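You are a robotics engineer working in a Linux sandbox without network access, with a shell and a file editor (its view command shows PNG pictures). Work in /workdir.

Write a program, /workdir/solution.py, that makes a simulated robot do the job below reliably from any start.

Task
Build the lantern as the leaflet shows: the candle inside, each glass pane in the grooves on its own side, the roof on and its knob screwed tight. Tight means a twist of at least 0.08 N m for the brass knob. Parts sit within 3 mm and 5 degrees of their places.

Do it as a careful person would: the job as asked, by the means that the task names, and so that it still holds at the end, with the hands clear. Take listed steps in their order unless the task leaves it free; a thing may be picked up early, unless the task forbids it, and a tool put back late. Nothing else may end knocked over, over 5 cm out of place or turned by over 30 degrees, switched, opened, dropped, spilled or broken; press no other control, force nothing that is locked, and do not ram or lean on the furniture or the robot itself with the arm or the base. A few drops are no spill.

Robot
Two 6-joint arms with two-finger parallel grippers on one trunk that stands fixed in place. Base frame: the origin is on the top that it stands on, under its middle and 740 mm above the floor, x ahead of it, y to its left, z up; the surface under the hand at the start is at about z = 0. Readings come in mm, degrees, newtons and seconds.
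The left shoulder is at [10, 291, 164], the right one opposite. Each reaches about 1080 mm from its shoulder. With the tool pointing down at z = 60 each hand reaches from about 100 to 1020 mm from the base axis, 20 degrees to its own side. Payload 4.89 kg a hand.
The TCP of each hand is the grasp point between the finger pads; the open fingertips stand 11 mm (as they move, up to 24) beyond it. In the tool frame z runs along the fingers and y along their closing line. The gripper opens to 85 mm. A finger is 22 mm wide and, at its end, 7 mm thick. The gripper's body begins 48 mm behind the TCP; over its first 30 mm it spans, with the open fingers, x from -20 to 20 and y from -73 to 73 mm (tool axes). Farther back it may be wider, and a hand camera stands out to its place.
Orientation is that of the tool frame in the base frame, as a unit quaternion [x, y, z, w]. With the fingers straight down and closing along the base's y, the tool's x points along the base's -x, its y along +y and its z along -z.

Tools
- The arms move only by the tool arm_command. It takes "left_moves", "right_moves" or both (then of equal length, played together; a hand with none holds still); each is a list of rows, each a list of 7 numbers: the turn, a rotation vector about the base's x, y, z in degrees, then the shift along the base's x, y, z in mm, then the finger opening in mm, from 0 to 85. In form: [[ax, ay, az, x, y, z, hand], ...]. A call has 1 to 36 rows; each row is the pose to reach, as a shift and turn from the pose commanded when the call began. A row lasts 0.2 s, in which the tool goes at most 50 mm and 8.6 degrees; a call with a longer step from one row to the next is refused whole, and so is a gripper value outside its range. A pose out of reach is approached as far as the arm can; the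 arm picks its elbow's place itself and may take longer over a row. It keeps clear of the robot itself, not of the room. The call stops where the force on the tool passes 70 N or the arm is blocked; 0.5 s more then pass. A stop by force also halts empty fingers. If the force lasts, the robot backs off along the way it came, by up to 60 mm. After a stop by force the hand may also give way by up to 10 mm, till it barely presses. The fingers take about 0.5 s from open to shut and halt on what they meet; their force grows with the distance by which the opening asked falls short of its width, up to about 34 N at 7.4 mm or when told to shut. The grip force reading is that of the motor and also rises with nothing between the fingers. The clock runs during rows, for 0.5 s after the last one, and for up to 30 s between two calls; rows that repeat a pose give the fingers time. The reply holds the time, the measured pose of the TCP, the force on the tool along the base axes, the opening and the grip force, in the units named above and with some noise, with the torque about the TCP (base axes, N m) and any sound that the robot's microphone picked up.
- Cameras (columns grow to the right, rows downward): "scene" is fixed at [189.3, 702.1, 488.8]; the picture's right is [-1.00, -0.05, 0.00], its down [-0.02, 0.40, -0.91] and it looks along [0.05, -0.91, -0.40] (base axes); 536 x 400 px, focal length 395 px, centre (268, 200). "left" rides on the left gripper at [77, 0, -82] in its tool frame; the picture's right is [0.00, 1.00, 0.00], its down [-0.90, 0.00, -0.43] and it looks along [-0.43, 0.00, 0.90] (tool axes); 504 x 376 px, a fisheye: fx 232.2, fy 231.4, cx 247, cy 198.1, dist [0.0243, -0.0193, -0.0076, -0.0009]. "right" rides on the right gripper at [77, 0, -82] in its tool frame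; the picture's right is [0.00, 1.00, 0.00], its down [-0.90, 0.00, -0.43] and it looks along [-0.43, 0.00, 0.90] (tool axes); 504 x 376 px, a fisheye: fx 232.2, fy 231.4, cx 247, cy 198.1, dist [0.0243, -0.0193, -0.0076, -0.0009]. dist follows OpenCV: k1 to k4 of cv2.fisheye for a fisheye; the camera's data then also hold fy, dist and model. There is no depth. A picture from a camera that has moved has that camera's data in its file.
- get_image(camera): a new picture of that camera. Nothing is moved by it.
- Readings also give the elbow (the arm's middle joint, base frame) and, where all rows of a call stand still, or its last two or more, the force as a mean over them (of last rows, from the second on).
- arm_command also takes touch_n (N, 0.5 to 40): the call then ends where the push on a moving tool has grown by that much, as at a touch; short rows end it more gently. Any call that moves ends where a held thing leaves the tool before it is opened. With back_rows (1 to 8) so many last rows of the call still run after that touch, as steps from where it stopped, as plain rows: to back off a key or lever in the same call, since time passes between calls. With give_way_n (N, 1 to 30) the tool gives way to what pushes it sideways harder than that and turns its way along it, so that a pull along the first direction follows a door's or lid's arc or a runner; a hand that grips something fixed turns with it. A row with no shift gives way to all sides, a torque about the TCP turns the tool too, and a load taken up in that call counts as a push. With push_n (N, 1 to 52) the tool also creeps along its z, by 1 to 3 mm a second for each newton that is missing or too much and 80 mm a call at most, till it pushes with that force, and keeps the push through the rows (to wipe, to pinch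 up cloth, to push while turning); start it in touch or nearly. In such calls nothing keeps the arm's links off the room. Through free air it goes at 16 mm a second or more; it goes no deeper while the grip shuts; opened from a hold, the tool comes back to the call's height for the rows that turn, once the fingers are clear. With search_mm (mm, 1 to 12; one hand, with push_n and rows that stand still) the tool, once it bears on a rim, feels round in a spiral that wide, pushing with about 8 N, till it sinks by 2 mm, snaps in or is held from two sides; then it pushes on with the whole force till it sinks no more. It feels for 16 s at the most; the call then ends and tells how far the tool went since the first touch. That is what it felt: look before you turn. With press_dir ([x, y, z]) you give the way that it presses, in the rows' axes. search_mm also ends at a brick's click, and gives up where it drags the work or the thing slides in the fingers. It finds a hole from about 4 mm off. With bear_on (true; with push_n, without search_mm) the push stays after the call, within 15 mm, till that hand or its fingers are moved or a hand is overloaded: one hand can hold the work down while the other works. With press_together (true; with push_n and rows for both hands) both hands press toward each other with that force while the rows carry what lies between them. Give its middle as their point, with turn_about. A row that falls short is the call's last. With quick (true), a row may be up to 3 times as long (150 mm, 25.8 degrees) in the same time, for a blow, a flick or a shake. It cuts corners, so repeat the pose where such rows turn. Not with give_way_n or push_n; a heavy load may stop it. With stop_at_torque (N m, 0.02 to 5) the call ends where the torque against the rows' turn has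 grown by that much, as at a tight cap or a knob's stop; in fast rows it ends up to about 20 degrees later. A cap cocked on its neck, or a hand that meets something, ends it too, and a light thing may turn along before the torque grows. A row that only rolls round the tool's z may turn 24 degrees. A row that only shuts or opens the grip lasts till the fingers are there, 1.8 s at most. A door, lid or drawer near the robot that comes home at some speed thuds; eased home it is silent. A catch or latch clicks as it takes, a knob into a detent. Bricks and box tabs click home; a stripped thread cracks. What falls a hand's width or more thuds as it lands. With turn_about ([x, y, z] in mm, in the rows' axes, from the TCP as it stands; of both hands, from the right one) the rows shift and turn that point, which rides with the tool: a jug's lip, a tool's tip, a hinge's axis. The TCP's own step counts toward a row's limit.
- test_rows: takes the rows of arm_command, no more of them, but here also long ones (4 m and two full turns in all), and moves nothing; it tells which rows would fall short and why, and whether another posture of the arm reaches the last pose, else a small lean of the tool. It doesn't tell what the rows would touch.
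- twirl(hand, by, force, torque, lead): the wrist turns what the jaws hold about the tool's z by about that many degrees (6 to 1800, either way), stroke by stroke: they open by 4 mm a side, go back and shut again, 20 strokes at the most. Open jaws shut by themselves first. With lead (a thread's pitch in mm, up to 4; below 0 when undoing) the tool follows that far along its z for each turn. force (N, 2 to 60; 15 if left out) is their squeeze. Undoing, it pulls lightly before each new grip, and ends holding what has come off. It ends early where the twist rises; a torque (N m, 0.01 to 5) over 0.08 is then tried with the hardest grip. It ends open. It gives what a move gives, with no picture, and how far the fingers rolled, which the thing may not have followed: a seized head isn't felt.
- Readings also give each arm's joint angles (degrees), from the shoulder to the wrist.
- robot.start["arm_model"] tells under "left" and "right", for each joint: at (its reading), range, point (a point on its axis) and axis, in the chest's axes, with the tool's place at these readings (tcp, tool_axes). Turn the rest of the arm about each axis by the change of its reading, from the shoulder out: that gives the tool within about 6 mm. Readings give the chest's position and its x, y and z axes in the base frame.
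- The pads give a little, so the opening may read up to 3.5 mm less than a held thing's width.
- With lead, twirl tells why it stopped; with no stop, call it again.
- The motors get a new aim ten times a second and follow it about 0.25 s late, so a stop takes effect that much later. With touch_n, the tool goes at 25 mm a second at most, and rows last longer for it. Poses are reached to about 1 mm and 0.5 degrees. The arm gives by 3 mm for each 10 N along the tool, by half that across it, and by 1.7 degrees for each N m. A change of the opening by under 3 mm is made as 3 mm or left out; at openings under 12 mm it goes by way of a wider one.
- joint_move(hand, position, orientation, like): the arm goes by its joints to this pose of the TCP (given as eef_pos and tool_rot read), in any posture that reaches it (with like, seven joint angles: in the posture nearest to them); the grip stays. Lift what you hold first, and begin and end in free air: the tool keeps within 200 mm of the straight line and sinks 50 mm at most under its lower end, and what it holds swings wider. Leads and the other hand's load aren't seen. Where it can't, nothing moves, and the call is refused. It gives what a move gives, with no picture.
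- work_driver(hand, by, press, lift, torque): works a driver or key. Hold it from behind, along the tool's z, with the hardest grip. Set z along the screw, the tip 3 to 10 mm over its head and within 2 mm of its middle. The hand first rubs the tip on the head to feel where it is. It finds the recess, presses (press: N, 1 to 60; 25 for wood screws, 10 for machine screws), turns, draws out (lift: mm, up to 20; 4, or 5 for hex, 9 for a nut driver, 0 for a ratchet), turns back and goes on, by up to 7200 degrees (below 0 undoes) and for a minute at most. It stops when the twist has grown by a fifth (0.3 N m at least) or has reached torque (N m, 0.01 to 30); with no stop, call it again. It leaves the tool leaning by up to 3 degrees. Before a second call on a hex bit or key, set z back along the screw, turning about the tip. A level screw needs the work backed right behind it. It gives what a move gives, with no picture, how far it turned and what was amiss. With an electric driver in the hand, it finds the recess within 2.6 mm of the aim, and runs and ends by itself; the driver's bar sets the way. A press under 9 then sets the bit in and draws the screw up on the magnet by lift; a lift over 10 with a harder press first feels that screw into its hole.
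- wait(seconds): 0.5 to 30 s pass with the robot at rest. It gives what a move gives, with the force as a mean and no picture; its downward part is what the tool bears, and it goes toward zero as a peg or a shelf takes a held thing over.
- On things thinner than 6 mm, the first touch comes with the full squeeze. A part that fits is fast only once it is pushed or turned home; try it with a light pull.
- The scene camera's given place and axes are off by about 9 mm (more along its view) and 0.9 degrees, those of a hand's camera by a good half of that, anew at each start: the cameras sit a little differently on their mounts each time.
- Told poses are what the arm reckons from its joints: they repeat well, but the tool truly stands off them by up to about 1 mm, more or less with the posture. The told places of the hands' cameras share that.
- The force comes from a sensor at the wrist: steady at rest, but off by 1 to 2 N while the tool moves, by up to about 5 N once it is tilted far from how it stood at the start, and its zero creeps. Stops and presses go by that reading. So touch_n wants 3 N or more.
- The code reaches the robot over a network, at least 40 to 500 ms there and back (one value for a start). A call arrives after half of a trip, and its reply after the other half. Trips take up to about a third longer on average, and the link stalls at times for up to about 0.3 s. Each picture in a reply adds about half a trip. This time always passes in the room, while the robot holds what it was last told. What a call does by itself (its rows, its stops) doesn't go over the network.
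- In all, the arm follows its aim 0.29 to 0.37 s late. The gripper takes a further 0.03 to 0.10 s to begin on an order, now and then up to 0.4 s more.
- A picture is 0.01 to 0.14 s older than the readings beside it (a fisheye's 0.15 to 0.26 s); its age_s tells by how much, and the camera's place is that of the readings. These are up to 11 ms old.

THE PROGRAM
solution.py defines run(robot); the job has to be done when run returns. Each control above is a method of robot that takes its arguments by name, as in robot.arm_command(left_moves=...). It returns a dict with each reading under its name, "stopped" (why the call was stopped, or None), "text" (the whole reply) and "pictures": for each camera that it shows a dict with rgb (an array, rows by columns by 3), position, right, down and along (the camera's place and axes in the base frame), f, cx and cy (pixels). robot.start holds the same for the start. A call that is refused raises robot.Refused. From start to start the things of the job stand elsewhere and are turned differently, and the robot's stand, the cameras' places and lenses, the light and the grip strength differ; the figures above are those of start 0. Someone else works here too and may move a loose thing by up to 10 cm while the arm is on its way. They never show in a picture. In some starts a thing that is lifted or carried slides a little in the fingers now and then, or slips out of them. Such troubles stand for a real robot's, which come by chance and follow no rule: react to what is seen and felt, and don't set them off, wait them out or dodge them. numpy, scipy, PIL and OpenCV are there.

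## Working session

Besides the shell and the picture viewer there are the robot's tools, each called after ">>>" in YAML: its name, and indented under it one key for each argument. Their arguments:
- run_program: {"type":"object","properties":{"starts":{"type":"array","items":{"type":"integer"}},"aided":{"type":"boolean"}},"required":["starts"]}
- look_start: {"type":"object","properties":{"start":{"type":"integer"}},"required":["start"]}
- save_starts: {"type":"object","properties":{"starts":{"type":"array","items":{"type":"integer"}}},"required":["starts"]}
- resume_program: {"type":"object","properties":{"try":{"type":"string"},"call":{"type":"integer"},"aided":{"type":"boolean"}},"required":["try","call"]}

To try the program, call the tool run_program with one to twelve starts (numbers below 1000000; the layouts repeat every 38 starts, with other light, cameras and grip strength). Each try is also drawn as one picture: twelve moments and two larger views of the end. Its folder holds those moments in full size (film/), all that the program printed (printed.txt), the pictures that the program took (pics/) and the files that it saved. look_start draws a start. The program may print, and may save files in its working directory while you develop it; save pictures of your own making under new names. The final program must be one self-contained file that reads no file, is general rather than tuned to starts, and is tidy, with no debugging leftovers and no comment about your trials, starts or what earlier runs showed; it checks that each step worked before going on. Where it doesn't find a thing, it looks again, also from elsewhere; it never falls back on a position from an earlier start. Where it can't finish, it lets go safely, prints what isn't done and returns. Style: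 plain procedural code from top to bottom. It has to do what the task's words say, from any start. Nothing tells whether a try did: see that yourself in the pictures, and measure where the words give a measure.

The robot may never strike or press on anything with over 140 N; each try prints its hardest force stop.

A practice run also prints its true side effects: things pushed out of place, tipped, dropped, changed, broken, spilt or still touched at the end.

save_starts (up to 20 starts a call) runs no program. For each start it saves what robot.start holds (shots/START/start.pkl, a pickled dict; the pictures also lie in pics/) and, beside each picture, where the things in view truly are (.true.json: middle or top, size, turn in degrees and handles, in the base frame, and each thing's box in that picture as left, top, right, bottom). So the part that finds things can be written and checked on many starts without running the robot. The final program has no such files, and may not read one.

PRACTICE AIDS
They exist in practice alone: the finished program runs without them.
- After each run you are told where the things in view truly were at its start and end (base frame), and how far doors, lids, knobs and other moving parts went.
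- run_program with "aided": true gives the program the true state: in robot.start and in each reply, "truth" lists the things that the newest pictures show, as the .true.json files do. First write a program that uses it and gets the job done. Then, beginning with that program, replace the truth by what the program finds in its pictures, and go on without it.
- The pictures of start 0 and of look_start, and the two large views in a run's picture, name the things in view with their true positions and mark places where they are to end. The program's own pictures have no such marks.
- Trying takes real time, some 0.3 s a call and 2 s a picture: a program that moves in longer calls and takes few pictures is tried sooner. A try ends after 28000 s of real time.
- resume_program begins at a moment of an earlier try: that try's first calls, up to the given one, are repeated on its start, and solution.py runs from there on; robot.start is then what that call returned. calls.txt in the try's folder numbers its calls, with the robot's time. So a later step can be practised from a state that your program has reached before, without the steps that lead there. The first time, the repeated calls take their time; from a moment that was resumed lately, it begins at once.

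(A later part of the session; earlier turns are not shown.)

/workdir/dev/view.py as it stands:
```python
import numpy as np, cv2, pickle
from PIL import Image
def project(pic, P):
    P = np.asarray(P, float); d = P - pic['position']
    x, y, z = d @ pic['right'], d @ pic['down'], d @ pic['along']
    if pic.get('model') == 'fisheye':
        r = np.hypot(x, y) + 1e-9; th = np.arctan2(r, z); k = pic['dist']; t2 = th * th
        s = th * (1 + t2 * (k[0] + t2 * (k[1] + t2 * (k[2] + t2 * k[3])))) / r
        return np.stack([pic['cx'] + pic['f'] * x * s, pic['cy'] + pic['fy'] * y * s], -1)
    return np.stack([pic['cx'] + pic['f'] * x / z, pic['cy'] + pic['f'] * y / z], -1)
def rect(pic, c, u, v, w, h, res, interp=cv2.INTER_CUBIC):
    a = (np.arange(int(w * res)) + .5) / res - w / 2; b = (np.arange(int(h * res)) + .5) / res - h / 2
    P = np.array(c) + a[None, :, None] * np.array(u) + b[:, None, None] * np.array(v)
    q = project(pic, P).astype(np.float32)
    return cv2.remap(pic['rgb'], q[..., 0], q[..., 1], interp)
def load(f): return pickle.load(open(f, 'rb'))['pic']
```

>>> run_program:
  starts: [0,3,10,13]
  aided: true

```text
start 0: the program ran to its end; ended at 94 s after 69 calls; force stops 0; side effects: none; picture: runs/006_start0/film.png
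truly, at the start (base frame, mm): lantern base middle [328.0, -80.0, 15.0], turned -77.0 degrees; grooved post middle [401.0, -240.0, 71.0], turned 82.0 degrees; grooved post middle [394.0, -288.0, 71.0], turned 172.0 degrees; grooved post middle [387.0, -335.0, 71.0], turned 82.0 degrees; grooved post middle [380.0, -383.0, 71.0], turned 172.0 degrees; battery candle middle [198.0, -81.0, 17.0], turned 165.0 degrees; glass pane middle [130.0, 69.0, 60.0], turned -91.0 degrees; glass pane middle [255.0, 194.0, 60.0], turned -75.0 degrees; glass pane middle [132.0, 183.0, 60.0], turned -91.0 degrees; glass pane middle [287.0, 85.0, 60.0], turned -75.0 degrees; copper roof middle [213.0, -368.0, 32.0], turned -139.0 degrees; brass knob middle [397.0, -447.0, 13.0], turned 119.0 degrees; lantern leaflet middle [601.0, -19.0, 133.0], turned -98.0 degrees; post holder middle [390.0, -312.0, 11.0], turned -98.0 degrees; pane holder middle [271.0, 139.0, 10.0], turned -75.0 degrees
truly, at the end (base frame, mm): lantern base middle [328.0, -80.0, 15.0], turned -77.0 degrees; grooved post middle [401.0, -240.0, 71.0], turned 82.0 degrees; grooved post middle [394.0, -288.0, 71.0], turned 172.0 degrees; grooved post middle [387.0, -335.0, 71.0], turned 82.0 degrees; grooved post middle [380.0, -383.0, 71.0], turned 172.0 degrees; battery candle middle [198.0, -81.0, 17.0], turned 165.0 degrees; glass pane middle [130.0, 69.0, 60.0], turned -91.0 degrees; glass pane middle [255.0, 194.0, 60.0], turned -75.0 degrees; glass pane middle [132.0, 183.0, 60.0], turned -91.0 degrees; glass pane middle [287.0, 85.0, 60.0], turned -75.0 degrees; copper roof middle [213.0, -368.0, 32.0], turned -139.0 degrees; brass knob middle [397.0, -447.0, 13.0], turned 119.0 degrees; post holder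 middle [390.0, -312.0, 11.0], turned -98.0 degrees; picture slat middle [415.0, 685.0, 54.0], turned -90.0 degrees
9, -14.8, 0.0, 124.5, 109.6, 89.9, -89.2] stop None
 right t 73.2 p [ 380.  -119.8  199.7] cmd [ 380. -120.  200.] F [0.0, -0.2, 0.1] T [0.01, -0.01, 0.0] gap 85.1 0.1 j [25.4, -6.1, 0.0, 117.7, 111.3, 90.0, 25.2] stop None
 right t 75.3 p [299.7 -40.1 199.8] cmd [300. -40. 200.] F [0.4, -0.4, 0.5] T [0.05, 0.05, 0.01] gap 85.1 0.1 j [40.4, -4.7, 0.0, 116.6, 111.8, 90.0, 40.2] stop None
 right t 77.5 p [300.2  80.5 200.4] cmd [300.  80. 200.] F [0.1, -0.9, 0.4] T [0.12, -0.01, 0.0] gap 85.1 0.1 j [50.4, 9.8, 0.0, 101.2, 111.0, 90.0, 50.2] stop None
 right t 79.9 p [249.9 200.  200. ] cmd [250. 200. 200.] F [0.5, -0.1, 0.1] T [0.01, 0.06, -0.01] gap 85.1 0.1 j [61.0, 22.1, 0.0, 85.1, 107.2, 90.0, 60.9] stop None
 right t 84.0 p [ 379.7 -279.9  200.2] cmd [ 380. -280.  200.] F [0.0, 0.0, 0.3] T [0.0, 0.01, -0.01] gap 85.1 0.0 j [1.0, -20.9, 0.0, 128.5, 107.6, 89.9, 0.9] stop None
small right t 85.6 p [ 379.8 -279.9  200.2] cmd [ 380.3 -280.   200. ] F [-0.2, -0.3, 0.4] T [0.04, -0.02, -0.01] gap 85.1 0.1 j [1.0, -20.8, 0.0, 128.5, 107.6, 90.0, 0.9] stop None
small right t 86.9 p [ 380.9 -279.7  200.4] cmd [ 380.6 -280.   200. ] F [-0.1, -0.3, 0.2] T [0.03, -0.02, -0.01] gap 85.1 0.1 j [1.0, -20.7, 0.0, 128.4, 107.7, 90.0, 0.9] stop None
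small right t 88.1 p [ 380.9 -279.7  200.4] cmd [ 380.6 -279.7  200. ] F [-0.4, -0.1, 0.4] T [0.0, -0.05, -0.01] gap 85.1 0.1 j [1.0, -20.7, 0.0, 128.4, 107.7, 90.0, 0.9] stop None
small right t 89.3 p [ 380.9 -279.7  200.4] cmd [ 380.6 -279.4  200. ] F [-0.2, 0.0, 0.2] T [0.0, -0.03, -0.01] gap 85.1 0.0 j [1.0, -20.7, 0.0, 128.4, 107.7, 90.0, 0.9] stop None
small right t 90.5 p [ 380.9 -279.7  200.4] cmd [ 380.3 -279.4  200. ] F [-0.3, -0.2, 0.4] T [0.02, -0.03, -0.01] gap 85.1 0.1 j [1.0, -20.7, 0.0, 128.4, 107.7, 90.0, 0.9] stop None
small right t 91.7 p [ 380.9 -279.7  200.4] cmd [ 380.3 -279.7  200. ] F [-0.2, -0.3, 0.3] T [0.03, -0.03, -0.01] gap 85.1 0.0 j [1.0, -20.7, 0.0, 128.4, 107.7, 90.0, 0.9] stop None
{'stopped': None, 'text': "right hand would fall short: row 1 (row 1: the arm would meet the robot's body; short by 51.0 mm and 0.0 degrees; no clear posture reaches the last pose from here; it does with the tool turned by [-15.0, 0.0, 0.0] degrees about the base axes)", 'right hand would fall short': "row 1 (row 1: the arm would meet the robot's body; short by 51.0 mm and 0.0 degrees; no clear posture reaches the last pose from here; it does with the tool turned by [-15.0, 0.0, 0.0] degrees about the base axes)"}

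start 3: the program ran to its end; ended at 85 s after 69 calls; force stops 0; side effects: none; picture: runs/006_start3/film.png
truly, at the start (base frame, mm): lantern base middle [216.0, 68.0, 15.0], turned 129.0 degrees; grooved post middle [397.0, -56.0, 71.0], turned 101.0 degrees; grooved post middle [406.0, -103.0, 71.0], turned -169.0 degrees; grooved post middle [415.0, -150.0, 71.0], turned 101.0 degrees; grooved post middle [425.0, -197.0, 71.0], turned -169.0 degrees; battery candle middle [442.0, 117.0, 17.0], turned 39.0 degrees; glass pane middle [277.0, 265.0, 60.0], turned -67.0 degrees; glass pane middle [412.0, 351.0, 60.0], turned -102.0 degrees; glass pane middle [232.0, 369.0, 60.0], turned -67.0 degrees; glass pane middle [390.0, 239.0, 60.0], turned -102.0 degrees; copper roof middle [248.0, -169.0, 32.0], turned -97.0 degrees; brass knob middle [360.0, 114.0, 13.0], turned -32.0 degrees; lantern leaflet middle [634.0, -38.0, 133.0], turned -80.0 degrees; post holder middle [411.0, -126.0, 11.0], turned -79.0 degrees; pane holder middle [401.0, 295.0, 10.0], turned -102.0 degrees
truly, at the end (base frame, mm): lantern base middle [216.0, 68.0, 15.0], turned 129.0 degrees; grooved post middle [397.0, -56.0, 71.0], turned 101.0 degrees; grooved post middle [406.0, -103.0, 71.0], turned -169.0 degrees; grooved post middle [415.0, -150.0, 71.0], turned 101.0 degrees; grooved post middle [425.0, -197.0, 71.0], turned -169.0 degrees; battery candle middle [442.0, 117.0, 17.0], turned 39.0 degrees; glass pane middle [277.0, 265.0, 60.0], turned -67.0 degrees; glass pane middle [412.0, 351.0, 60.0], turned -102.0 degrees; glass pane middle [232.0, 369.0, 60.0], turned -67.0 degrees; glass pane middle [390.0, 239.0, 60.0], turned -102.0 degrees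; copper roof middle [248.0, -169.0, 32.0], turned -97.0 degrees; brass knob middle [360.0, 114.0, 13.0], turned -32.0 degrees; pane holder middle [401.0, 295.0, 10.0], turned -102.0 degrees; pane holder middle [253.0, 316.0, 10.0], turned -67.0 degrees; post holder middle [411.0, -126.0, 11.0], turned -79.0 degrees
j [30.8, -14.8, 0.0, 124.5, 109.5, 89.8, -89.1] stop None
 right t 66.5 p [ 379.7 -120.6  200. ] cmd [ 380. -120.  200.] F [-0.4, -0.4, -0.7] T [0.05, -0.05, 0.0] gap 85.3 0.0 j [25.4, -6.4, 0.0, 118.0, 111.7, 90.2, 25.2] stop None
 right t 68.4 p [300.1 -40.4 200.1] cmd [300. -40. 200.] F [0.5, 0.5, -0.7] T [-0.07, 0.07, 0.0] gap 85.3 0.0 j [40.5, -4.7, 0.0, 116.5, 111.8, 90.2, 40.2] stop None
 right t 70.3 p [298.9  79.7 199.6] cmd [300.  80. 200.] F [-0.3, -0.8, 0.1] T [0.1, -0.04, 0.0] gap 85.3 0.1 j [50.5, 9.8, 0.0, 101.3, 111.1, 90.2, 50.3] stop None
 right t 72.4 p [249.8 199.8 200.1] cmd [250. 200. 200.] F [0.1, -0.3, -0.3] T [0.05, 0.0, 0.0] gap 85.3 0.0 j [61.1, 22.1, 0.0, 85.0, 107.1, 90.2, 60.9] stop None
 right t 76.2 p [ 379.6 -280.1  199.7] cmd [ 380. -280.  200.] F [0.2, 0.6, -0.2] T [-0.1, 0.03, 0.0] gap 85.3 0.0 j [1.1, -20.9, 0.0, 128.7, 107.9, 90.1, 0.9] stop None
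small right t 77.5 p [ 379.7 -280.   199.8] cmd [ 380.3 -280.   200. ] F [0.1, 0.6, -0.4] T [-0.08, 0.02, 0.01] gap 85.3 0.1 j [1.2, -20.9, 0.0, 128.7, 108.0, 90.2, 0.9] stop None
small right t 78.6 p [ 379.7 -280.   199.8] cmd [ 380.6 -280.   200. ] F [0.0, 0.6, -0.4] T [-0.1, 0.01, 0.0] gap 85.3 0.1 j [1.2, -20.9, 0.0, 128.7, 108.0, 90.2, 0.9] stop None
small right t 79.7 p [ 379.7 -280.   199.8] cmd [ 380.6 -279.7  200. ] F [-0.2, 0.6, -0.4] T [-0.08, -0.03, 0.0] gap 85.3 0.0 j [1.2, -20.9, 0.0, 128.7, 107.9, 90.2, 0.9] stop None
small right t 80.9 p [ 380.1 -279.2  199.7] cmd [ 380.6 -279.4  200. ] F [-0.1, 1.1, -0.5] T [-0.15, -0.02, 0.01] gap 85.3 0.1 j [1.3, -20.8, 0.0, 128.6, 108.0, 90.2, 1.1] stop None
small right t 82.0 p [ 380.1 -279.2  199.7] cmd [ 380.3 -279.4  200. ] F [-0.1, 1.1, -0.3] T [-0.16, -0.01, 0.01] gap 85.3 0.0 j [1.3, -20.8, 0.0, 128.6, 108.0, 90.2, 1.1] stop None
small right t 83.1 p [ 380.1 -280.1  199.7] cmd [ 380.3 -279.7  200. ] F [-0.2, 0.7, 0.6] T [-0.1, -0.03, 0.02] gap 85.3 0.1 j [1.2, -20.9, 0.0, 128.7, 108.0, 90.1, 0.9] stop None
{'stopped': None, 'text': "right hand would fall short: row 1 (row 1: the arm would meet the robot's body; short by 54.0 mm and 0.0 degrees; no clear posture reaches the last pose from here; it does with the tool turned by [-15.0, 0.0, 0.0] degrees about the base axes)", 'right hand would fall short': "row 1 (row 1: the arm would meet the robot's body; short by 54.0 mm and 0.0 degrees; no clear posture reaches the last pose from here; it does with the tool turned by [-15.0, 0.0, 0.0] degrees about the base axes)"}

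start 10: the program ran to its end; ended at 82 s after 69 calls; force stops 0; side effects: none; picture: runs/006_start10/film.png
truly, at the start (base frame, mm): lantern base middle [262.0, 1.0, 15.0], turned -101.0 degrees; grooved post middle [350.0, -159.0, 71.0], turned 110.0 degrees; grooved post middle [367.0, -204.0, 71.0], turned -160.0 degrees; grooved post middle [383.0, -249.0, 71.0], turned 110.0 degrees; grooved post middle [400.0, -294.0, 71.0], turned -160.0 degrees; battery candle middle [380.0, 26.0, 17.0], turned 0.0 degrees; glass pane middle [188.0, 261.0, 60.0], turned -110.0 degrees; glass pane middle [386.0, 303.0, 60.0], turned -95.0 degrees; glass pane middle [227.0, 368.0, 60.0], turned -110.0 degrees; glass pane middle [378.0, 189.0, 60.0], turned -95.0 degrees; copper roof middle [232.0, -245.0, 32.0], turned 93.0 degrees; brass knob middle [403.0, -45.0, 13.0], turned 6.0 degrees; lantern leaflet middle [578.0, 129.0, 133.0], turned -94.0 degrees; post holder middle [375.0, -227.0, 11.0], turned -70.0 degrees; pane holder middle [382.0, 246.0, 10.0], turned -95.0 degrees; pane holder middle [206.0, 315.0, 10.0], turned -110.0 degrees
truly, at the end (base frame, mm): lantern base middle [262.0, 1.0, 15.0], turned -101.0 degrees; grooved post middle [350.0, -159.0, 71.0], turned 110.0 degrees; grooved post middle [367.0, -204.0, 71.0], turned -160.0 degrees; grooved post middle [383.0, -249.0, 71.0], turned 110.0 degrees; grooved post middle [400.0, -294.0, 71.0], turned -160.0 degrees; battery candle middle [380.0, 26.0, 17.0], turned 0.0 degrees; glass pane middle [188.0, 261.0, 60.0], turned -110.0 degrees; glass pane middle [386.0, 303.0, 60.0], turned -95.0 degrees; glass pane middle [227.0, 368.0, 60.0], turned -110.0 degrees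; glass pane middle [378.0, 189.0, 60.0], turned -95.0 degrees; copper roof middle [232.0, -245.0, 32.0], turned 93.0 degrees; brass knob middle [403.0, -45.0, 13.0], turned 6.0 degrees; lantern leaflet middle [578.0, 129.0, 133.0], turned -94.0 degrees; pane holder middle [382.0, 246.0, 10.0], turned -95.0 degrees; post holder middle [375.0, -227.0, 11.0], turned -70.0 degrees; pane holder middle [206.0, 315.0, 10.0], turned -110.0 degrees
[30.8, -14.7, 0.0, 124.5, 109.6, 89.9, -89.0] stop None
 right t 64.4 p [ 380.  -120.1  200. ] cmd [ 380. -120.  200.] F [-0.3, -0.2, 0.0] T [0.03, -0.05, 0.01] gap 85.3 0.1 j [25.4, -6.2, 0.0, 117.8, 111.4, 90.0, 25.6] stop None
 right t 66.2 p [299.9 -40.  199.5] cmd [300. -40. 200.] F [0.5, -1.1, -0.2] T [0.15, 0.07, 0.01] gap 85.3 0.0 j [40.4, -4.6, 0.0, 116.4, 111.6, 90.0, 40.5] stop None
 right t 68.0 p [299.9  80.2 200.1] cmd [300.  80. 200.] F [0.1, -0.7, -0.1] T [0.1, 0.01, 0.01] gap 85.3 0.1 j [50.4, 9.9, 0.0, 101.1, 110.8, 89.9, 50.5] stop None
 right t 70.0 p [250.1 200.5 199.6] cmd [250. 200. 200.] F [0.2, -0.7, 0.0] T [0.1, 0.02, 0.0] gap 85.3 0.1 j [61.0, 22.2, 0.0, 84.9, 107.0, 89.9, 61.2] stop None
 right t 73.8 p [ 380.1 -280.3  199.5] cmd [ 380. -280.  200.] F [-0.4, -0.2, -0.2] T [0.03, -0.07, 0.01] gap 85.3 0.1 j [1.1, -20.7, 0.0, 128.4, 107.6, 90.1, 1.3] stop None
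small right t 75.0 p [ 380.2 -280.2  199.5] cmd [ 380.3 -280.   200. ] F [-0.3, -0.1, 0.0] T [0.01, -0.05, 0.01] gap 85.3 0.0 j [1.1, -20.6, 0.0, 128.4, 107.6, 90.1, 1.3] stop None
small right t 76.1 p [ 380.8 -280.1  199.6] cmd [ 380.6 -280.   200. ] F [0.1, -0.3, -0.1] T [0.03, 0.01, 0.01] gap 85.3 0.1 j [1.1, -20.5, 0.0, 128.3, 107.7, 90.1, 1.3] stop None
small right t 77.2 p [ 380.8 -280.1  199.6] cmd [ 380.6 -279.7  200. ] F [0.1, -0.1, 0.0] T [0.02, 0.01, 0.0] gap 85.3 0.1 j [1.1, -20.5, 0.0, 128.3, 107.7, 90.1, 1.3] stop None
small right t 78.2 p [ 381.1 -279.2  199.7] cmd [ 380.6 -279.4  200. ] F [-0.3, -0.5, -0.2] T [0.07, -0.04, 0.0] gap 85.3 0.1 j [1.3, -20.4, 0.0, 128.3, 107.7, 90.1, 1.4] stop None
small right t 79.3 p [ 381.1 -279.2  199.8] cmd [ 380.3 -279.4  200. ] F [-0.2, -0.3, -0.2] T [0.04, -0.03, 0.0] gap 85.3 0.0 j [1.3, -20.4, 0.0, 128.3, 107.7, 90.1, 1.4] stop None
small right t 80.4 p [ 381.1 -279.2  199.8] cmd [ 380.3 -279.7  200. ] F [-0.3, -0.3, 0.0] T [0.04, -0.05, 0.0] gap 85.3 0.1 j [1.3, -20.4, 0.0, 128.3, 107.7, 90.1, 1.4] stop None
{'stopped': None, 'text': "right hand would fall short: row 1 (row 1: the arm would meet the robot's body; short by 51.0 mm and 0.0 degrees; no clear posture reaches the last pose from here; it does with the tool turned by [-15.0, 0.0, 0.0] degrees about the base axes)", 'right hand would fall short': "row 1 (row 1: the arm would meet the robot's body; short by 51.0 mm and 0.0 degrees; no clear posture reaches the last pose from here; it does with the tool turned by [-15.0, 0.0, 0.0] degrees about the base axes)"}

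start 13: the program ran to its end; ended at 88 s after 69 calls; force stops 0; side effects: lantern green is still touched; picture: runs/006_start13/film.png
truly, at the start (base frame, mm): lantern base middle [314.0, 53.0, 15.0], turned 130.0 degrees; grooved post middle [382.0, -115.0, 71.0], turned 84.0 degrees; grooved post middle [377.0, -163.0, 71.0], turned 174.0 degrees; grooved post middle [373.0, -211.0, 71.0], turned 84.0 degrees; grooved post middle [368.0, -259.0, 71.0], turned 174.0 degrees; battery candle middle [534.0, -289.0, 17.0], turned -136.0 degrees; glass pane middle [108.0, 170.0, 60.0], turned -105.0 degrees; glass pane middle [409.0, 351.0, 60.0], turned -91.0 degrees; glass pane middle [137.0, 280.0, 60.0], turned -105.0 degrees; glass pane middle [409.0, 237.0, 60.0], turned -91.0 degrees; copper roof middle [248.0, -214.0, 32.0], turned 84.0 degrees; brass knob middle [107.0, 27.0, 13.0], turned -156.0 degrees; pane holder middle [409.0, 294.0, 10.0], turned -91.0 degrees; pane holder middle [121.0, 225.0, 10.0], turned -105.0 degrees; lantern leaflet middle [608.0, 54.0, 133.0], turned -92.0 degrees; post holder middle [375.0, -187.0, 11.0], turned -96.0 degrees
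truly, at the end (base frame, mm): lantern base middle [314.0, 53.0, 15.0], turned 130.0 degrees; grooved post middle [382.0, -115.0, 71.0], turned 84.0 degrees; grooved post middle [377.0, -163.0, 71.0], turned 174.0 degrees; grooved post middle [373.0, -211.0, 71.0], turned 84.0 degrees; grooved post middle [368.0, -259.0, 71.0], turned 174.0 degrees; battery candle middle [534.0, -289.0, 17.0], turned -136.0 degrees; glass pane middle [119.0, 167.0, 63.0], turned -105.0 degrees; glass pane middle [409.0, 351.0, 60.0], turned -91.0 degrees; glass pane middle [150.0, 276.0, 63.0], turned -105.0 degrees; glass pane middle [409.0, 237.0, 60.0], turned -91.0 degrees; copper roof middle [248.0, -214.0, 32.0], turned 84.0 degrees; brass knob middle [107.0, 27.0, 13.0], turned -156.0 degrees; pane holder middle [409.0, 294.0, 10.0], turned -91.0 degrees; post holder middle [375.0, -187.0, 11.0], turned -96.0 degrees; lantern leaflet middle [608.0, 54.0, 133.0], turned -92.0 degrees
 124.6, 109.7, 89.9, -89.0] stop None
 right t 68.9 p [ 379.9 -119.9  199.5] cmd [ 380. -120.  200.] F [-0.8, -0.2, -0.4] T [0.01, -0.12, 0.0] gap 85.1 0.0 j [25.3, -6.2, 0.0, 117.8, 111.4, 89.9, 25.4] stop None
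 right t 70.8 p [299.7 -40.2 199.5] cmd [300. -40. 200.] F [0.4, -0.5, -0.3] T [0.08, 0.05, 0.0] gap 85.1 0.1 j [40.3, -4.7, 0.0, 116.5, 111.6, 89.8, 40.3] stop None
 right t 72.8 p [299.3  80.2 199.5] cmd [300.  80. 200.] F [-0.2, -0.8, 0.1] T [0.11, -0.05, -0.01] gap 85.1 0.0 j [50.4, 9.9, 0.0, 101.2, 110.9, 89.8, 50.4] stop None
 right t 74.9 p [249.8 199.7 200. ] cmd [250. 200. 200.] F [0.2, -0.8, -0.8] T [0.12, 0.01, -0.01] gap 85.1 0.1 j [61.0, 22.1, 0.0, 85.0, 107.0, 89.8, 61.0] stop None
 right t 78.9 p [ 379.8 -280.2  199.7] cmd [ 380. -280.  200.] F [-0.4, -0.1, 0.1] T [0.0, -0.05, -0.01] gap 85.1 0.0 j [1.0, -20.7, 0.0, 128.4, 107.5, 90.0, 1.0] stop None
small right t 80.3 p [ 379.9 -280.1  199.8] cmd [ 380.3 -280.   200. ] F [-0.6, 0.0, -0.1] T [-0.01, -0.07, -0.01] gap 85.1 0.0 j [1.0, -20.7, 0.0, 128.4, 107.5, 90.0, 1.1] stop None
small right t 81.5 p [ 380.9 -280.3  199.7] cmd [ 380.6 -280.   200. ] F [-0.3, -0.2, -0.2] T [0.01, -0.04, -0.01] gap 85.1 0.0 j [1.0, -20.5, 0.0, 128.3, 107.5, 90.0, 1.1] stop None
small right t 82.6 p [ 380.9 -280.3  199.7] cmd [ 380.6 -279.7  200. ] F [-0.2, -0.2, -0.3] T [0.02, -0.03, -0.01] gap 85.1 0.0 j [1.0, -20.5, 0.0, 128.3, 107.5, 90.0, 1.1] stop None
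small right t 83.8 p [ 381.1 -279.3  199.7] cmd [ 380.6 -279.4  200. ] F [-0.3, -0.2, -0.1] T [0.01, -0.03, 0.0] gap 85.1 0.0 j [1.2, -20.4, 0.0, 128.3, 107.6, 90.0, 1.2] stop None
small right t 85.0 p [ 379.7 -279.3  199.7] cmd [ 380.3 -279.4  200. ] F [-0.2, 0.0, -0.6] T [-0.02, -0.02, -0.01] gap 85.1 0.1 j [1.2, -20.6, 0.0, 128.4, 107.5, 90.0, 1.2] stop None
small right t 86.2 p [ 379.8 -279.3  199.7] cmd [ 380.3 -279.7  200. ] F [0.2, -0.2, -0.7] T [0.01, 0.04, -0.01] gap 85.1 0.0 j [1.2, -20.6, 0.0, 128.4, 107.5, 90.0, 1.2] stop None
{'stopped': None, 'text': "right hand would fall short: row 1 (row 1: the arm would meet the robot's body; short by 51.0 mm and 0.0 degrees; no clear posture reaches the last pose from here; it does with the tool turned by [-15.0, 0.0, 0.0] degrees about the base axes)", 'right hand would fall short': "row 1 (row 1: the arm would meet the robot's body; short by 51.0 mm and 0.0 degrees; no clear posture reaches the last pose from here; it does with the tool turned by [-15.0, 0.0, 0.0] degrees about the base axes)"}
```

```bash
cd /workdir; ls runs; cat runs/*6_start0/printed.txt | cut -c1-200 | head -30; tail -1 runs/*6_start0/printed.txt | cut -c1-1500
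```

```text
003_start14
004_start4
005_start4
006_start0
006_start10
006_start13
006_start3
 left t 10.7 p [300.1 120.1 200. ] cmd [300. 120. 200.] F [0.0, 0.1, 0.2] T [-0.02, -0.02, -0.01] gap 85.1 0.0 j [30.9, -14.8, 0.0, 124.6, 109.7, 90.0, 30.9] stop None
wait left t 12.0 p [299.7 120.4 200.3] cmd [300. 120. 200.] F [0.1, 0.0, 0.2] T [-0.02, 0.01, 0.01] gap 85.1 0.0 j [30.9, -14.9, 0.0, 124.7, 109.8, 90.0, 30.9] stop None
[0.0, 1.0, 0.0, 0.0]
wait left t 13.2 p [299.7 120.4 200.3] cmd [300. 120. 200.] F [0.0, 0.1, 0.4] T [-0.02, -0.02, 0.0] gap 85.1 0.0 j [30.9, -14.9, 0.0, 124.7, 109.8, 90.0, 30.9] stop None
[0.0, 1.0, 0.0, 0.0]
wait left t 14.5 p [299.7 120.4 200.3] cmd [300. 120. 200.] F [0.1, -0.2, 0.3] T [0.02, 0.01, 0.01] gap 85.1 0.0 j [30.9, -14.9, 0.0, 124.7, 109.8, 90.0, 30.9] stop None
[0.0, 1.0, 0.0, 0.0]
 left t 16.6 p [299.7 120.4 200.2] cmd [300. 120. 200.] F [0.2, 0.2, 0.4] T [-0.04, 0.03, 0.01] gap 85.1 0.1 j [30.8, -14.9, 0.0, 124.7, 109.7, 89.9, -29.0] stop None
 left t 19.0 p [299.7 120.3 200.1] cmd [300. 120. 200.] F [-0.1, 0.4, 0.6] T [-0.06, -0.03, 0.01] gap 85.1 0.1 j [30.9, -14.8, 0.0, 124.6, 109.6, 89.9, -89.0] stop None
 left t 22.4 p [299.7 120.3 200. ] cmd [300. 120. 200.] F [0.0, 0.1, 0.6] T [-0.01, -0.01, 0.0] gap 85.1 0.1 j [31.0, -14.8, 0.0, 124.6, 109.7, 90.1, 91.2] stop None
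 left t 24.7 p [299.8 120.3 200. ] cmd [300. 120. 200.] F [-0.4, 0.3, 0.2] T [-0.05, -0.07, 0.01] gap 85.1 0.1 j [30.9, -14.8, 0.0, 124.5, 109.6, 90.0, 150.7] stop None
 left t 29.5 p [379.8 120.5 200.2] cmd [380. 120. 200.] F [-0.3, 0.1, -0.1] T [-0.02, -0.06, 0.01] gap 85.1 0.0 j [25.2, -6.4, 0.0, 117.9, 111.5, 89.9, 25.1] stop None
 left t 31.7 p [299.7  40.1 199.8] cmd [300.  40. 200.] F [0.3, 0.9, -0.3] T [-0.12, 0.02, 0.0] gap 85.1 0.0 j [40.3, -4.7, 0.0, 116.5, 111.7, 89.9, 40.2] stop None
 left t 33.8 p [299.9 -79.9 200. ] cmd [300. -80. 200.] F [0.0, 0.5, 0.0] T [-0.07, -0.01, -0.01] gap 85.1 0.0 j [50.3, 9.8, 0.0, 101.3, 111.0, 89.8, 50.2] stop None
 left t 36.2 p [ 249.8 -199.7  199.9] cmd [ 250. -200.  200.] F [0.2, 0.4, 0.2] T [-0.06, 0.03, 0.01] gap 85.1 0.0 j [61.0, 22.1, 0.0, 85.1, 107.2, 89.8, 60.9] stop None
 left t 40.4 p [379.4 280.4 200.2] cmd [380. 280. 200.] F [-0.1, -0.3, 0.0] T [0.04, -0.03, 0.0] gap 85.1 0.1 j [0.9, -20.9, 0.0, 128.5, 107.5, 89.9, 0.8] stop None
small left t 41.9 p [380.4 280.3 200.4] cmd [380.3 280.  200. ] F [0.1, -0.1, -0.2] T [0.0, 0.0, 0.0] gap 85.1 0.0 j [0.9, -20.7, 0.0, 128.4, 107.6, 89.9, 0.9] stop None
small left t 43.1 p [380.4 280.3 200.4] cmd [380.6 280.  200. ] F [0.0, -0.2, 0.0] T [0.02, -0.02, 0.0] gap 85.1 0.1 j [0.9, -20.7, 0.0, 128.4, 107.6, 89.9, 0.9] stop None
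small left t 44.3 p [380.4 280.3 200.4] cmd [380.6 280.3 200. ] F [-0.1, -0.2, -0.2] T [0.02, -0.03, -0.01] gap 85.1 0.0 j [0.9, -20.7, 0.0, 128.4, 107.6, 89.9, 0.9] stop None
small left t 45.5 p [380.4 280.3 200.4] cmd [380.6 280.6 200. ] F [-0.2, 0.0, 0.2] T [0.0, -0.04, -0.01] gap 85.1 0.0 j [0.9, -20.7, 0.0, 128.4, 107.6, 89.9, 0.9] stop None
small left t 46.7 p [380.4 280.3 200.4] cmd [380.3 280.6 200. ] F [-0.2, -0.2, -0.3] T [0.03, -0.04, -0.01] gap 85.1 0.1 j [0.9, -20.7, 0.0, 128.4, 107.6, 89.9, 0.9] stop None
small left t 48.0 p [380.4 280.3 200.4] cmd [380.3 280.3 200. ] F [0.1, -0.2, -0.2] T [0.02, -0.02, -0.01] gap 85.1 0.1 j [0.9, -20.7, 0.0, 128.4, 107.6, 89.9, 0.9] stop None
 right t 54.5 p [ 300.3 -120.1  199.9] cmd [ 300. -120.  200.] F [-0.2, -0.1, 0.4] T [-0.01, -0.03, 0.0] gap 85.1 0.1 j [30.9, -14.7, 0.0, 124.5, 109.7, 90.0, 30.9] stop None
wait right t 55.7 p [ 300.3 -120.1  200.1] cmd [ 300. -120.  200.] F [0.1, 0.1, 0.1] T [-0.02, 0.01, 0.01] gap 85.1 0.2 j [30.9, -14.8, 0.0, 124.6, 109.8, 90.0, 30.9] stop None
[0.0, 1.0, 0.0, 0.0]
wait right t 57.0 p [ 300.3 -120.1  200.1] cmd [ 300. -120.  200.] F [0.0, 0.1, 0.3] T [-0.03, -0.01, 0.0] gap 85.1 0.1 j [30.9, -14.8, 0.0, 124.6, 109.8, 90.0, 30.9] stop None
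[0.0, 1.0, 0.0, 0.0]
wait right t 58.2 p [ 300.3 -120.1  200.1] cmd [ 300. -120.  200.] F [0.1, 0.0, 0.3] T [-0.01, 0.0, 0.0] gap 85.1 0.0 j [30.9, -14.8, 0.0, 124.6, 109.8, 90.0, 30.9] stop None
[0.0, 1.0, 0.0, 0.0]
 right t 60.4 p [ 300.3 -120.1  200. ] cmd [ 300. -120.  200.] F [0.3, -0.4, 0.4] T [0.04, 0.05, -0.01] gap 85.1 0.0 j [30.9, -14.7, 0.0, 124.6, 109.7, 90.0, 90.9] stop None
{'stopped': None, 'text': "right hand would fall short: row 1 (row 1: the arm would meet the robot's body; short by 51.0 mm and 0.0 degrees; no clear posture reaches the last pose from here; it does with the tool turned by [-15.0, 0.0, 0.0] degrees about the base axes)", 'right hand would fall short': "row 1 (row 1: the arm would meet the robot's body; short by 51.0 mm and 0.0 degrees; no clear posture reaches the last pose from here; it does with the tool turned by [-15.0, 0.0, 0.0] degrees about the base axes)"}
```

```bash
cd /workdir; cat > dev/cal0.py <<'EOF'
import sys; sys.path.insert(0,'/workdir/dev')
from view import *
from scipy.spatial.transform import Rotation as Rot
from scipy.optimize import least_squares
import time
def rays(pic, q):
    x=(q[...,0]-pic['cx'])/pic['f']; y=(q[...,1]-pic['cy'])/pic['fy']
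    rd=np.hypot(x,y)+1e-12; th=rd.copy(); k=pic['dist']
    for _ in range(8):
        t2=th*th
        th=th-(th*(1+t2*(k[0]+t2*(k[1]+t2*(k[2]+t2*k[3]))))-rd)/(1+t2*(3*k[0]+t2*(5*k[1]+t2*(7*k[2]+9*t2*k[3]))))
    s=np.sin(th)/rd
    return (x*s)[...,None]*pic['right']+(y*s)[...,None]*pic['down']+np.cos(th)[...,None]*pic['along']
def corrected(pic, x):
    A=np.stack([pic['right'],pic['down'],pic['along']],1)
    U,_,V=np.linalg.svd(A); A=U@V
    q=dict(pic); q['position']=pic['position']+A@x[:3]
    A=A@Rot.from_rotvec(x[3:6],degrees=True).as_matrix()
    q['right'],q['down'],q['along']=A.T
    if len(x)>6:
        q['f']=pic['f']*(1+x[6]/100); q['fy']=pic['fy']*(1+x[6]/100); q['cx']=pic['cx']+x[7]; q['cy']=pic['cy']+x[8]
        q['dist']=pic['dist']+np.array([x[9]/100,0,0,0])
    return q
def ground(pic,q,z=0):
    d=rays(pic,q); return pic['position']+d*((z-pic['position'][2])/d[...,2])[...,None]
def flat(pic,c,half,res):
    a=(np.arange(int(2*half*res)))/res-half
    P=np.stack(np.broadcast_arrays(c[0]+a[None,:],c[1]+a[:,None],0.),-1)
    q=project(pic,P).astype(np.float32)
    g=np.log(pic['rgb'].astype(np.float32).mean(2)+8)
    ok=((pic['rgb'].max(2)>70)&(pic['rgb'][...,0].astype(int)-pic['rgb'][...,2]>25)).astype(np.uint8)
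    ok=cv2.morphologyEx(ok,cv2.MORPH_CLOSE,np.ones((5,5),np.uint8)); ok=cv2.erode(ok,np.ones((5,5),np.uint8))
    im=cv2.remap(g,q[...,0],q[...,1],cv2.INTER_CUBIC); m=cv2.remap(ok,q[...,0],q[...,1],cv2.INTER_NEAREST)
    d=P-pic['position']; m[np.hypot(d[...,0],d[...,1])>1.15*pic['position'][2]]=0
    im=cv2.GaussianBlur(im,(0,0),1.0*res)-cv2.GaussianBlur(im,(0,0),4*res)
    return im,m,a
def matches(A,B,c,reach):
    res=1.0; ia,ma,a=flat(A,c,330,res); ib,mb,_=flat(B,c,330,res)
    h=14; r=reach; both=cv2.erode(ma&mb,np.ones((2*h+5,2*h+5),np.uint8))
    both[:h+r+1]=0;both[-h-r-1:]=0;both[:,:h+r+1]=0;both[:,-h-r-1:]=0
    pts=cv2.goodFeaturesToTrack(ia,400,0.003,12,mask=both,blockSize=9)
    out=[]
    for x,y in ([] if pts is None else pts[:,0].astype(int)):
        s=cv2.matchTemplate(ib[y-h-r:y+h+r+1,x-h-r:x+h+r+1],ia[y-h:y+h+1,x-h:x+h+1],cv2.TM_CCOEFF_NORMED)
        _,v,_,(i,j)=cv2.minMaxLoc(s)
        if v<0.7 or min(i,j)==0 or max(i,j)==2*r: continue
        g=np.array([s[j,i+1]-s[j,i-1],s[j+1,i]-s[j-1,i]])/2
        xy=(s[j+1,i+1]+s[j-1,i-1]-s[j+1,i-1]-s[j-1,i+1])/4
        H=np.array([[s[j,i+1]+s[j,i-1]-2*v,xy],[xy,s[j+1,i]+s[j-1,i]-2*v]])
        if np.linalg.eigvalsh(H)[1]>-0.03: continue
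        d=np.array([i-r,j-r])-np.linalg.solve(H,g)
        p=np.array([c[0]+a[x],c[1]+a[y],0]); out.append([project(A,p),project(B,p+[d[0]/res,d[1]/res,0])])
    return np.array(out).reshape(-1,2,2)
def calibrate(pics,pairs,n=6,verbose=False):
    x=np.zeros(n)
    for reach,sc in ((16,1.0),(3,0.3)):
        cp=[corrected(p,x) for p in pics]
        M=[(i,j,matches(cp[i],cp[j],(cp[i]['position']+cp[j]['position'])/2,reach)) for i,j in pairs]
        def resid(x,split=False):
            cp=[corrected(p,x) for p in pics]
            r=[(ground(cp[i],m[:,0])-ground(cp[j],m[:,1]))[:,:2] for i,j,m in M]
            if split: return r
            return np.r_[np.concatenate(r).ravel(),x[:3]/30,x[3:]/3]
        x=least_squares(resid,x,loss='cauchy',f_scale=sc).x
    r=resid(x,True)
    if verbose:
        for (i,j,m),e in zip(M,r):
            if len(e): print('   ',i,j,len(e),np.round(np.median(e,0),2),np.round(np.median(np.abs(e-np.median(e,0)),0),2))
    e=np.linalg.norm(np.concatenate(r),axis=1)
    return x,len(e),np.median(e)
if __name__=='__main__':
  np.set_printoptions(suppress=True,linewidth=200)
  for s in (0,3,10,13):
    for h in ('left','right'):
        pics=[load(f'/workdir/runs/006_start{s}/{h}_c{i}.pkl') for i in range(10)]
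        t=time.time()
        print(s,h)
        yawp=[(0,1),(0,2),(0,3),(0,4),(1,2),(3,4),(2,4),(1,3)]
        for name,pairs,n in (('yaw+tr',yawp+[(0,5),(0,6),(0,7),(0,9),(6,7),(7,8)],6),('yaw+tr intr',yawp+[(0,5),(0,6),(0,7),(0,9),(6,7),(7,8)],10),('few',[(1,3),(0,1),(0,3),(0,6)],6),('few2',[(2,4),(0,2),(0,4),(0,5)],6)):
            x,k,e=calibrate(pics,pairs,n,verbose=(name=='yaw+tr' and s==0)); print('  ',name,np.round(x,2),k,round(e,2))
EOF
python3 dev/cal0.py
```

```text
0 left
    0 1 140 [0.12 0.1 ] [0.17 0.22]
    0 2 111 [-0.14  0.08] [0.23 0.23]
    0 3 114 [-0.09 -0.1 ] [0.2  0.16]
    0 4 113 [-0.06  0.06] [0.15 0.2 ]
    1 2 130 [-0.22  0.1 ] [0.2 0.2]
    3 4 133 [0.08 0.11] [0.19 0.22]
    2 4 130 [0.05 0.  ] [0.16 0.32]
    1 3 114 [-0.16 -0.2 ] [0.18 0.3 ]
    0 5 131 [-0.01 -0.13] [0.17 0.18]
    0 6 117 [ 0.07 -0.1 ] [0.17 0.18]
    0 7 67 [-0.   -0.07] [0.14 0.16]
    0 9 153 [-0.08 -0.09] [0.15 0.22]
    6 7 64 [-0.15 -0.02] [0.17 0.18]
    7 8 56 [ 0.05 -0.09] [0.12 0.18]
   yaw+tr [-1.2   3.06  0.97 -0.44  0.12  0.3 ] 1573 0.38
   yaw+tr intr [-1.23  2.69 -0.76 -0.54  0.34  0.31  0.6   0.84  0.1  -0.33] 1575 0.36
   few [-1.31  2.87  1.35 -0.44  0.15  0.36] 481 0.33
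   few2 [-1.47  3.01  0.95 -0.45  0.18  0.22] 504 0.36
0 right
    0 1 212 [-0.02 -0.13] [0.14 0.17]
    0 2 190 [ 0.05 -0.09] [0.19 0.17]
    0 3 61 [ 0.16 -0.33] [0.21 0.12]
    0 4 220 [-0.03 -0.14] [0.15 0.24]
    1 2 219 [0.03 0.09] [0.28 0.16]
    3 4 241 [-0.12  0.15] [0.15 0.18]
    2 4 196 [-0.02  0.02] [0.15 0.2 ]
    1 3 243 [ 0.13 -0.13] [0.25 0.22]
    0 5 210 [-0.13 -0.19] [0.13 0.16]
    0 6 78 [-0.38 -0.31] [0.13 0.09]
    0 7 40 [-0.21 -0.16] [0.13 0.29]
    0 9 135 [ 0.06 -0.22] [0.12 0.18]
    6 7 50 [0.08 0.17] [0.12 0.29]
    7 8 205 [-0.   -0.05] [0.13 0.18]
   yaw+tr [ 2.21 -0.25  3.26 -0.3  -0.42  0.03] 2300 0.36
   yaw+tr intr [ 2.43 -0.53  1.66 -0.38 -0.13  0.07  0.55  1.33  0.1  -0.32] 2294 0.33
   few [ 2.67 -0.03  2.25 -0.28 -0.56  0.27] 599 0.35
   few2 [ 1.71 -0.03  2.78 -0.27 -0.3  -0.07] 807 0.31
3 left
   yaw+tr [ 2.69 -0.04  3.55  0.24  0.75 -0.31] 3245 0.36
   yaw+tr intr [ 2.64 -0.59  1.22  0.07  0.93 -0.3   0.78  0.69  0.18 -0.44] 3249 0.35
   few [ 2.38 -0.47  3.97  0.18  0.83 -0.42] 974 0.34
   few2 [ 1.99 -0.35  4.13  0.19  0.9  -0.46] 966 0.4
3 right
   yaw+tr [-1.03  1.94  9.25  0.16 -0.1  -0.21] 1649 0.48
   yaw+tr intr [-0.95  1.23  7.01  0.1   0.18 -0.18  0.79  1.16 -0.35 -0.47] 1618 0.46
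   few [-0.97  1.89  9.32  0.16 -0.1  -0.25] 539 0.45
   few2 [-1.49  2.25  8.61  0.19  0.02 -0.29] 499 0.42
10 left
   yaw+tr [ 1.93 -3.19  3.12  0.02  0.12 -0.11] 3106 0.3
   yaw+tr intr [ 1.9  -3.79  1.24 -0.15  0.29 -0.1   0.67  0.66  0.16 -0.43] 3086 0.26
   few [ 1.71 -3.38  3.09 -0.02  0.16 -0.18] 974 0.26
   few2 [ 2.26 -2.92  2.5   0.04  0.04  0.  ] 892 0.31
10 right
   yaw+tr [ 0.95  0.81  3.7  -0.11  0.3  -0.18] 2750 0.29
   yaw+tr intr [ 0.95  0.51  2.23 -0.22  0.48 -0.16  0.5   0.73  0.17 -0.29] 2738 0.29
   few [ 0.94  0.67  3.57 -0.14  0.29 -0.13] 797 0.24
   few2 [ 0.72  0.98  3.21 -0.1   0.36 -0.28] 786 0.32
13 left
   yaw+tr [ 1.92  2.17  4.53  0.2  -0.29  0.02] 3222 0.33
   yaw+tr intr [ 1.93  1.44  2.17  0.09 -0.19  0.02  0.84  0.38 -0.16 -0.51] 3224 0.31
   few [ 1.68  2.2   3.99  0.21 -0.23  0.02] 955 0.32
   few2 [ 2.21  2.36  3.59  0.19 -0.36  0.04] 957 0.34
13 right
   yaw+tr [ 2.99 -0.04  1.77 -0.4   0.09  0.23] 2261 0.25
   yaw+tr intr [ 3.03 -0.61 -0.43 -0.56  0.19  0.25  0.75  0.42  0.17 -0.45] 2257 0.22
   few [ 2.66 -0.08  1.67 -0.39  0.17  0.11] 588 0.18
   few2 [ 3.23  0.05  1.48 -0.4   0.05  0.24] 588 0.29
```

```bash
cd /workdir; cat > dev/cal1.py <<'EOF'
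import sys; sys.path.insert(0,'/workdir/dev')
from cal0 import *
np.set_printoptions(suppress=True,linewidth=200)
def fitall(pics,pairs,x):
    cp=[corrected(p,x) for p in pics]
    M=[(i,j,matches(cp[i],cp[j],(cp[i]['position']+cp[j]['position'])/2,3)) for i,j in pairs]
    return [m for m in M if len(m[2])]
yawp=[(0,1),(0,2),(0,3),(0,4),(1,2),(3,4),(2,4),(1,3),(0,5),(0,6),(0,7),(0,9),(6,7),(7,8),(5,6),(1,4),(2,3)]
data=[]
for s in (0,3,10,13):
    for h in ('left','right'):
        pics=[load(f'/workdir/runs/006_start{s}/{h}_c{i}.pkl') for i in range(10)]
        x,k,e=calibrate(pics,yawp,10)
        data.append((s,h,pics,fitall(pics,yawp,x),x))
pickle.dump(data,open('/workdir/tmp/caldata.pkl','wb'))
EOF
python3 dev/cal1.py; cat > dev/cal2.py <<'EOF'
import sys; sys.path.insert(0,'/workdir/dev')
from cal0 import *
np.set_printoptions(suppress=True,linewidth=200)
data=pickle.load(open('/workdir/tmp/caldata.pkl','rb'))
def cor(p,x,pp=None):
    q=corrected(p,x[:10]); q['dist']=q['dist']+np.array([0,x[10]/100,0,0]); q['fy']*=1+x[11]/100
    if pp is not None:
        q['position']=q['position']+pp[:3]; R=Rot.from_rotvec(pp[3:],degrees=True).as_matrix()
        for k in ('right','down','along'): q[k]=R@q[k]
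    return q
def und(m,x):
    u=(m-[247,198])/232; r2=(u**2).sum(1); X,Y=u.T
    return m+np.stack([2*x[12]*X*Y+x[13]*(r2+2*X*X)+x[14]*Y,x[12]*(r2+2*Y*Y)+2*x[13]*X*Y],1)
for s,h,pics,M,x0 in data:
    def resid(x,free,perview):
        y=np.zeros(15); y[free]=x[:len(free)]
        pp=x[len(free):].reshape(-1,6) if perview else [None]*10
        cp=[cor(p,y,a) for p,a in zip(pics,pp)]
        r=[(ground(cp[i],und(m[:,0],y))-ground(cp[j],und(m[:,1],y)))[:,:2] for i,j,m in M]
        return np.r_[np.concatenate(r).ravel(),(x[len(free):].reshape(-1,6)*[1,1,1,10,10,10]).ravel()]
    print(s,h)
    for free,pv in ((range(6),0),(range(10),0),(range(15),0),(range(15),1)):
        free=list(free); x=np.r_[np.r_[x0,np.zeros(5)][free],np.zeros(60*pv)]
        o=least_squares(resid,x,loss='cauchy',f_scale=0.3,args=(free,pv),max_nfev=15)
        e=np.linalg.norm(o.fun[:len(o.fun)-60*pv].reshape(-1,2),axis=1)
        print('  ',np.round(o.x[:len(free)],2),round(np.median(e),3))
    if s==0: print(np.round(o.x[15:].reshape(-1,6),2))
EOF
python3 dev/cal2.py
```

```text
0 left
   [-1.3   3.08  0.99 -0.43  0.14  0.31] 0.382
   [-1.29  2.69 -0.88 -0.55  0.35  0.32  0.63  0.83  0.14 -0.33] 0.364
   [-5.24  5.62  0.58 -0.45  0.27  0.32  0.2  -2.44  1.93 -0.05 -0.12 -0.45  0.64 -0.85 -1.04] 0.349
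   [-2.78  0.94  2.76 -0.32  0.09  0.28 -0.37 -0.87 -2.05  0.3  -0.02  0.24 -0.69 -0.26 -0.18] 0.272
[[ 0.09 -0.04 -0.01 -0.    0.01  0.01]
 [ 0.13  0.01 -0.05 -0.05 -0.12 -0.02]
 [ 0.   -0.05 -0.11 -0.17 -0.12 -0.02]
 [ 0.06 -0.25  0.03 -0.05  0.11  0.03]
 [-0.04  0.35 -0.05 -0.25  0.08  0.03]
 [-0.11  0.02 -0.14 -0.02 -0.   -0.  ]
 [-0.03 -0.03  0.06 -0.   -0.03  0.03]
 [ 0.01  0.11  0.13  0.01  0.01 -0.05]
 [ 0.    0.17  0.01  0.01 -0.01 -0.02]
 [-0.11 -0.24  0.12 -0.04  0.02  0.01]]
0 right
   [ 2.12 -0.13  3.36 -0.27 -0.42  0.07] 0.372
   [ 2.36 -0.44  1.94 -0.37 -0.17  0.1   0.49  1.15  0.13 -0.29] 0.351
   [ 0.56 -0.89 -0.12 -0.54 -0.31  0.1   1.19 -0.79  0.5  -0.96  0.24  0.06  0.11 -0.39 -0.35] 0.34
   [ 0.41 -8.92 45.36 -0.54 -0.33 -0.29  1.41 -0.5   0.7  -0.93  0.11  0.03  0.19 -0.17 -0.01] 0.198
[[  0.06   0.31   0.13   0.02  -0.01  -0.  ]
 [  0.05  -0.04   0.14  -0.06  -0.15   0.  ]
 [  0.21   0.04  -0.17  -0.24  -0.1   -0.  ]
 [  0.1    0.09  -0.14  -0.08   0.14   0.  ]
 [ -0.11   0.08  -0.09  -0.24   0.13   0.  ]
 [-12.27   0.68   0.08   0.01   0.07  -0.  ]
 [ -0.55 -12.74  -0.08  -0.     0.    -0.01]
 [ -1.11 -31.78   0.08  -0.01  -0.     0.01]
 [  5.92 -51.35   0.03  -0.01  -0.08  -0.  ]
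 [-11.55  25.95  -0.15   0.07   0.02   0.  ]]
3 left
   [ 2.52 -0.01  3.58  0.25  0.78 -0.31] 0.39
   [ 2.49 -0.46  1.64  0.08  0.95 -0.31  0.66  0.64  0.29 -0.37] 0.373
   [ 0.88  3.79 -1.57 -0.17  0.9  -0.3   1.82 -0.79  4.5  -1.39  0.19 -0.61  1.43 -0.32 -0.28] 0.363
   [ 1.82 -8.01 43.09 -0.02  0.52 -0.    1.44 -0.48  0.99 -0.92  0.07 -0.07  0.34 -0.1   0.1 ] 0.185
3 right
   [-1.13  1.87  9.25  0.15 -0.08 -0.22] 0.489
   [-1.03  1.17  6.85  0.1   0.18 -0.19  0.83  1.11 -0.39 -0.45] 0.465
   [-0.46  2.87  3.17 -0.17  0.04 -0.2   2.01  0.95  2.04 -1.13 -0.08 -0.25  0.8   0.14  0.42] 0.454
   [-2.56 -2.   20.86 -0.13  0.16 -0.96  1.83 -0.26  0.98 -1.06 -0.07 -0.02  0.41 -0.06  0.2 ] 0.294
10 left
   [ 1.95 -3.16  3.15  0.02  0.11 -0.1 ] 0.298
   [ 1.92 -3.72  1.4  -0.16  0.26 -0.09  0.62  0.57  0.26 -0.4 ] 0.267
   [ 1.09 -3.33  5.6   0.14  0.14 -0.1  -0.68 -0.59 -0.61  0.18  0.17 -0.07 -0.27 -0.18 -0.06] 0.255
   [  1.43 -10.47  43.65  -0.02   0.07   0.03   0.35  -0.25   0.04  -0.32   0.09  -0.05   0.02  -0.08   0.15] 0.143
10 right
   [ 0.85  0.84  3.71 -0.1   0.32 -0.17] 0.293
   [ 0.89  0.42  2.22 -0.2   0.47 -0.16  0.51  0.66  0.03 -0.31] 0.286
   [ 1.55 -0.79  4.31 -0.05  0.31 -0.16 -0.23  0.46 -1.5   0.31 -0.11  0.2  -0.54  0.16  0.46] 0.274
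   [ 0.19 -0.65  2.71 -0.21  0.35 -0.21  0.57 -0.3  -0.54 -0.35  0.03  0.11 -0.17 -0.08  0.09] 0.182
13 left
   [ 1.96  2.19  4.5   0.2  -0.3   0.02] 0.333
   [ 1.96  1.44  2.06  0.07 -0.21  0.02  0.86  0.32 -0.08 -0.51] 0.315
   [ 0.58  2.88  4.82  0.27 -0.29  0.01  0.01 -1.07  0.21 -0.14  0.09 -0.22  0.14 -0.3  -0.22] 0.305
   [ 1.94 -2.96 23.73 -0.15 -0.5   0.54  1.86 -0.44  1.   -1.19  0.06 -0.02  0.38 -0.12  0.11] 0.205
13 right
   [ 2.98  0.03  1.76 -0.39  0.1   0.22] 0.255
   [ 3.02 -0.62 -0.49 -0.57  0.15  0.24  0.77  0.26  0.2  -0.46] 0.221
   [ 2.43 -0.01  2.21 -0.37  0.04  0.24 -0.09 -0.66 -0.16 -0.02  0.06 -0.09 -0.11 -0.12  0.02] 0.215
   [ 2.71 -0.18  0.71 -0.46  0.11  0.23  0.5  -0.17  0.15 -0.29  0.   -0.03  0.02 -0.03  0.18] 0.12
```

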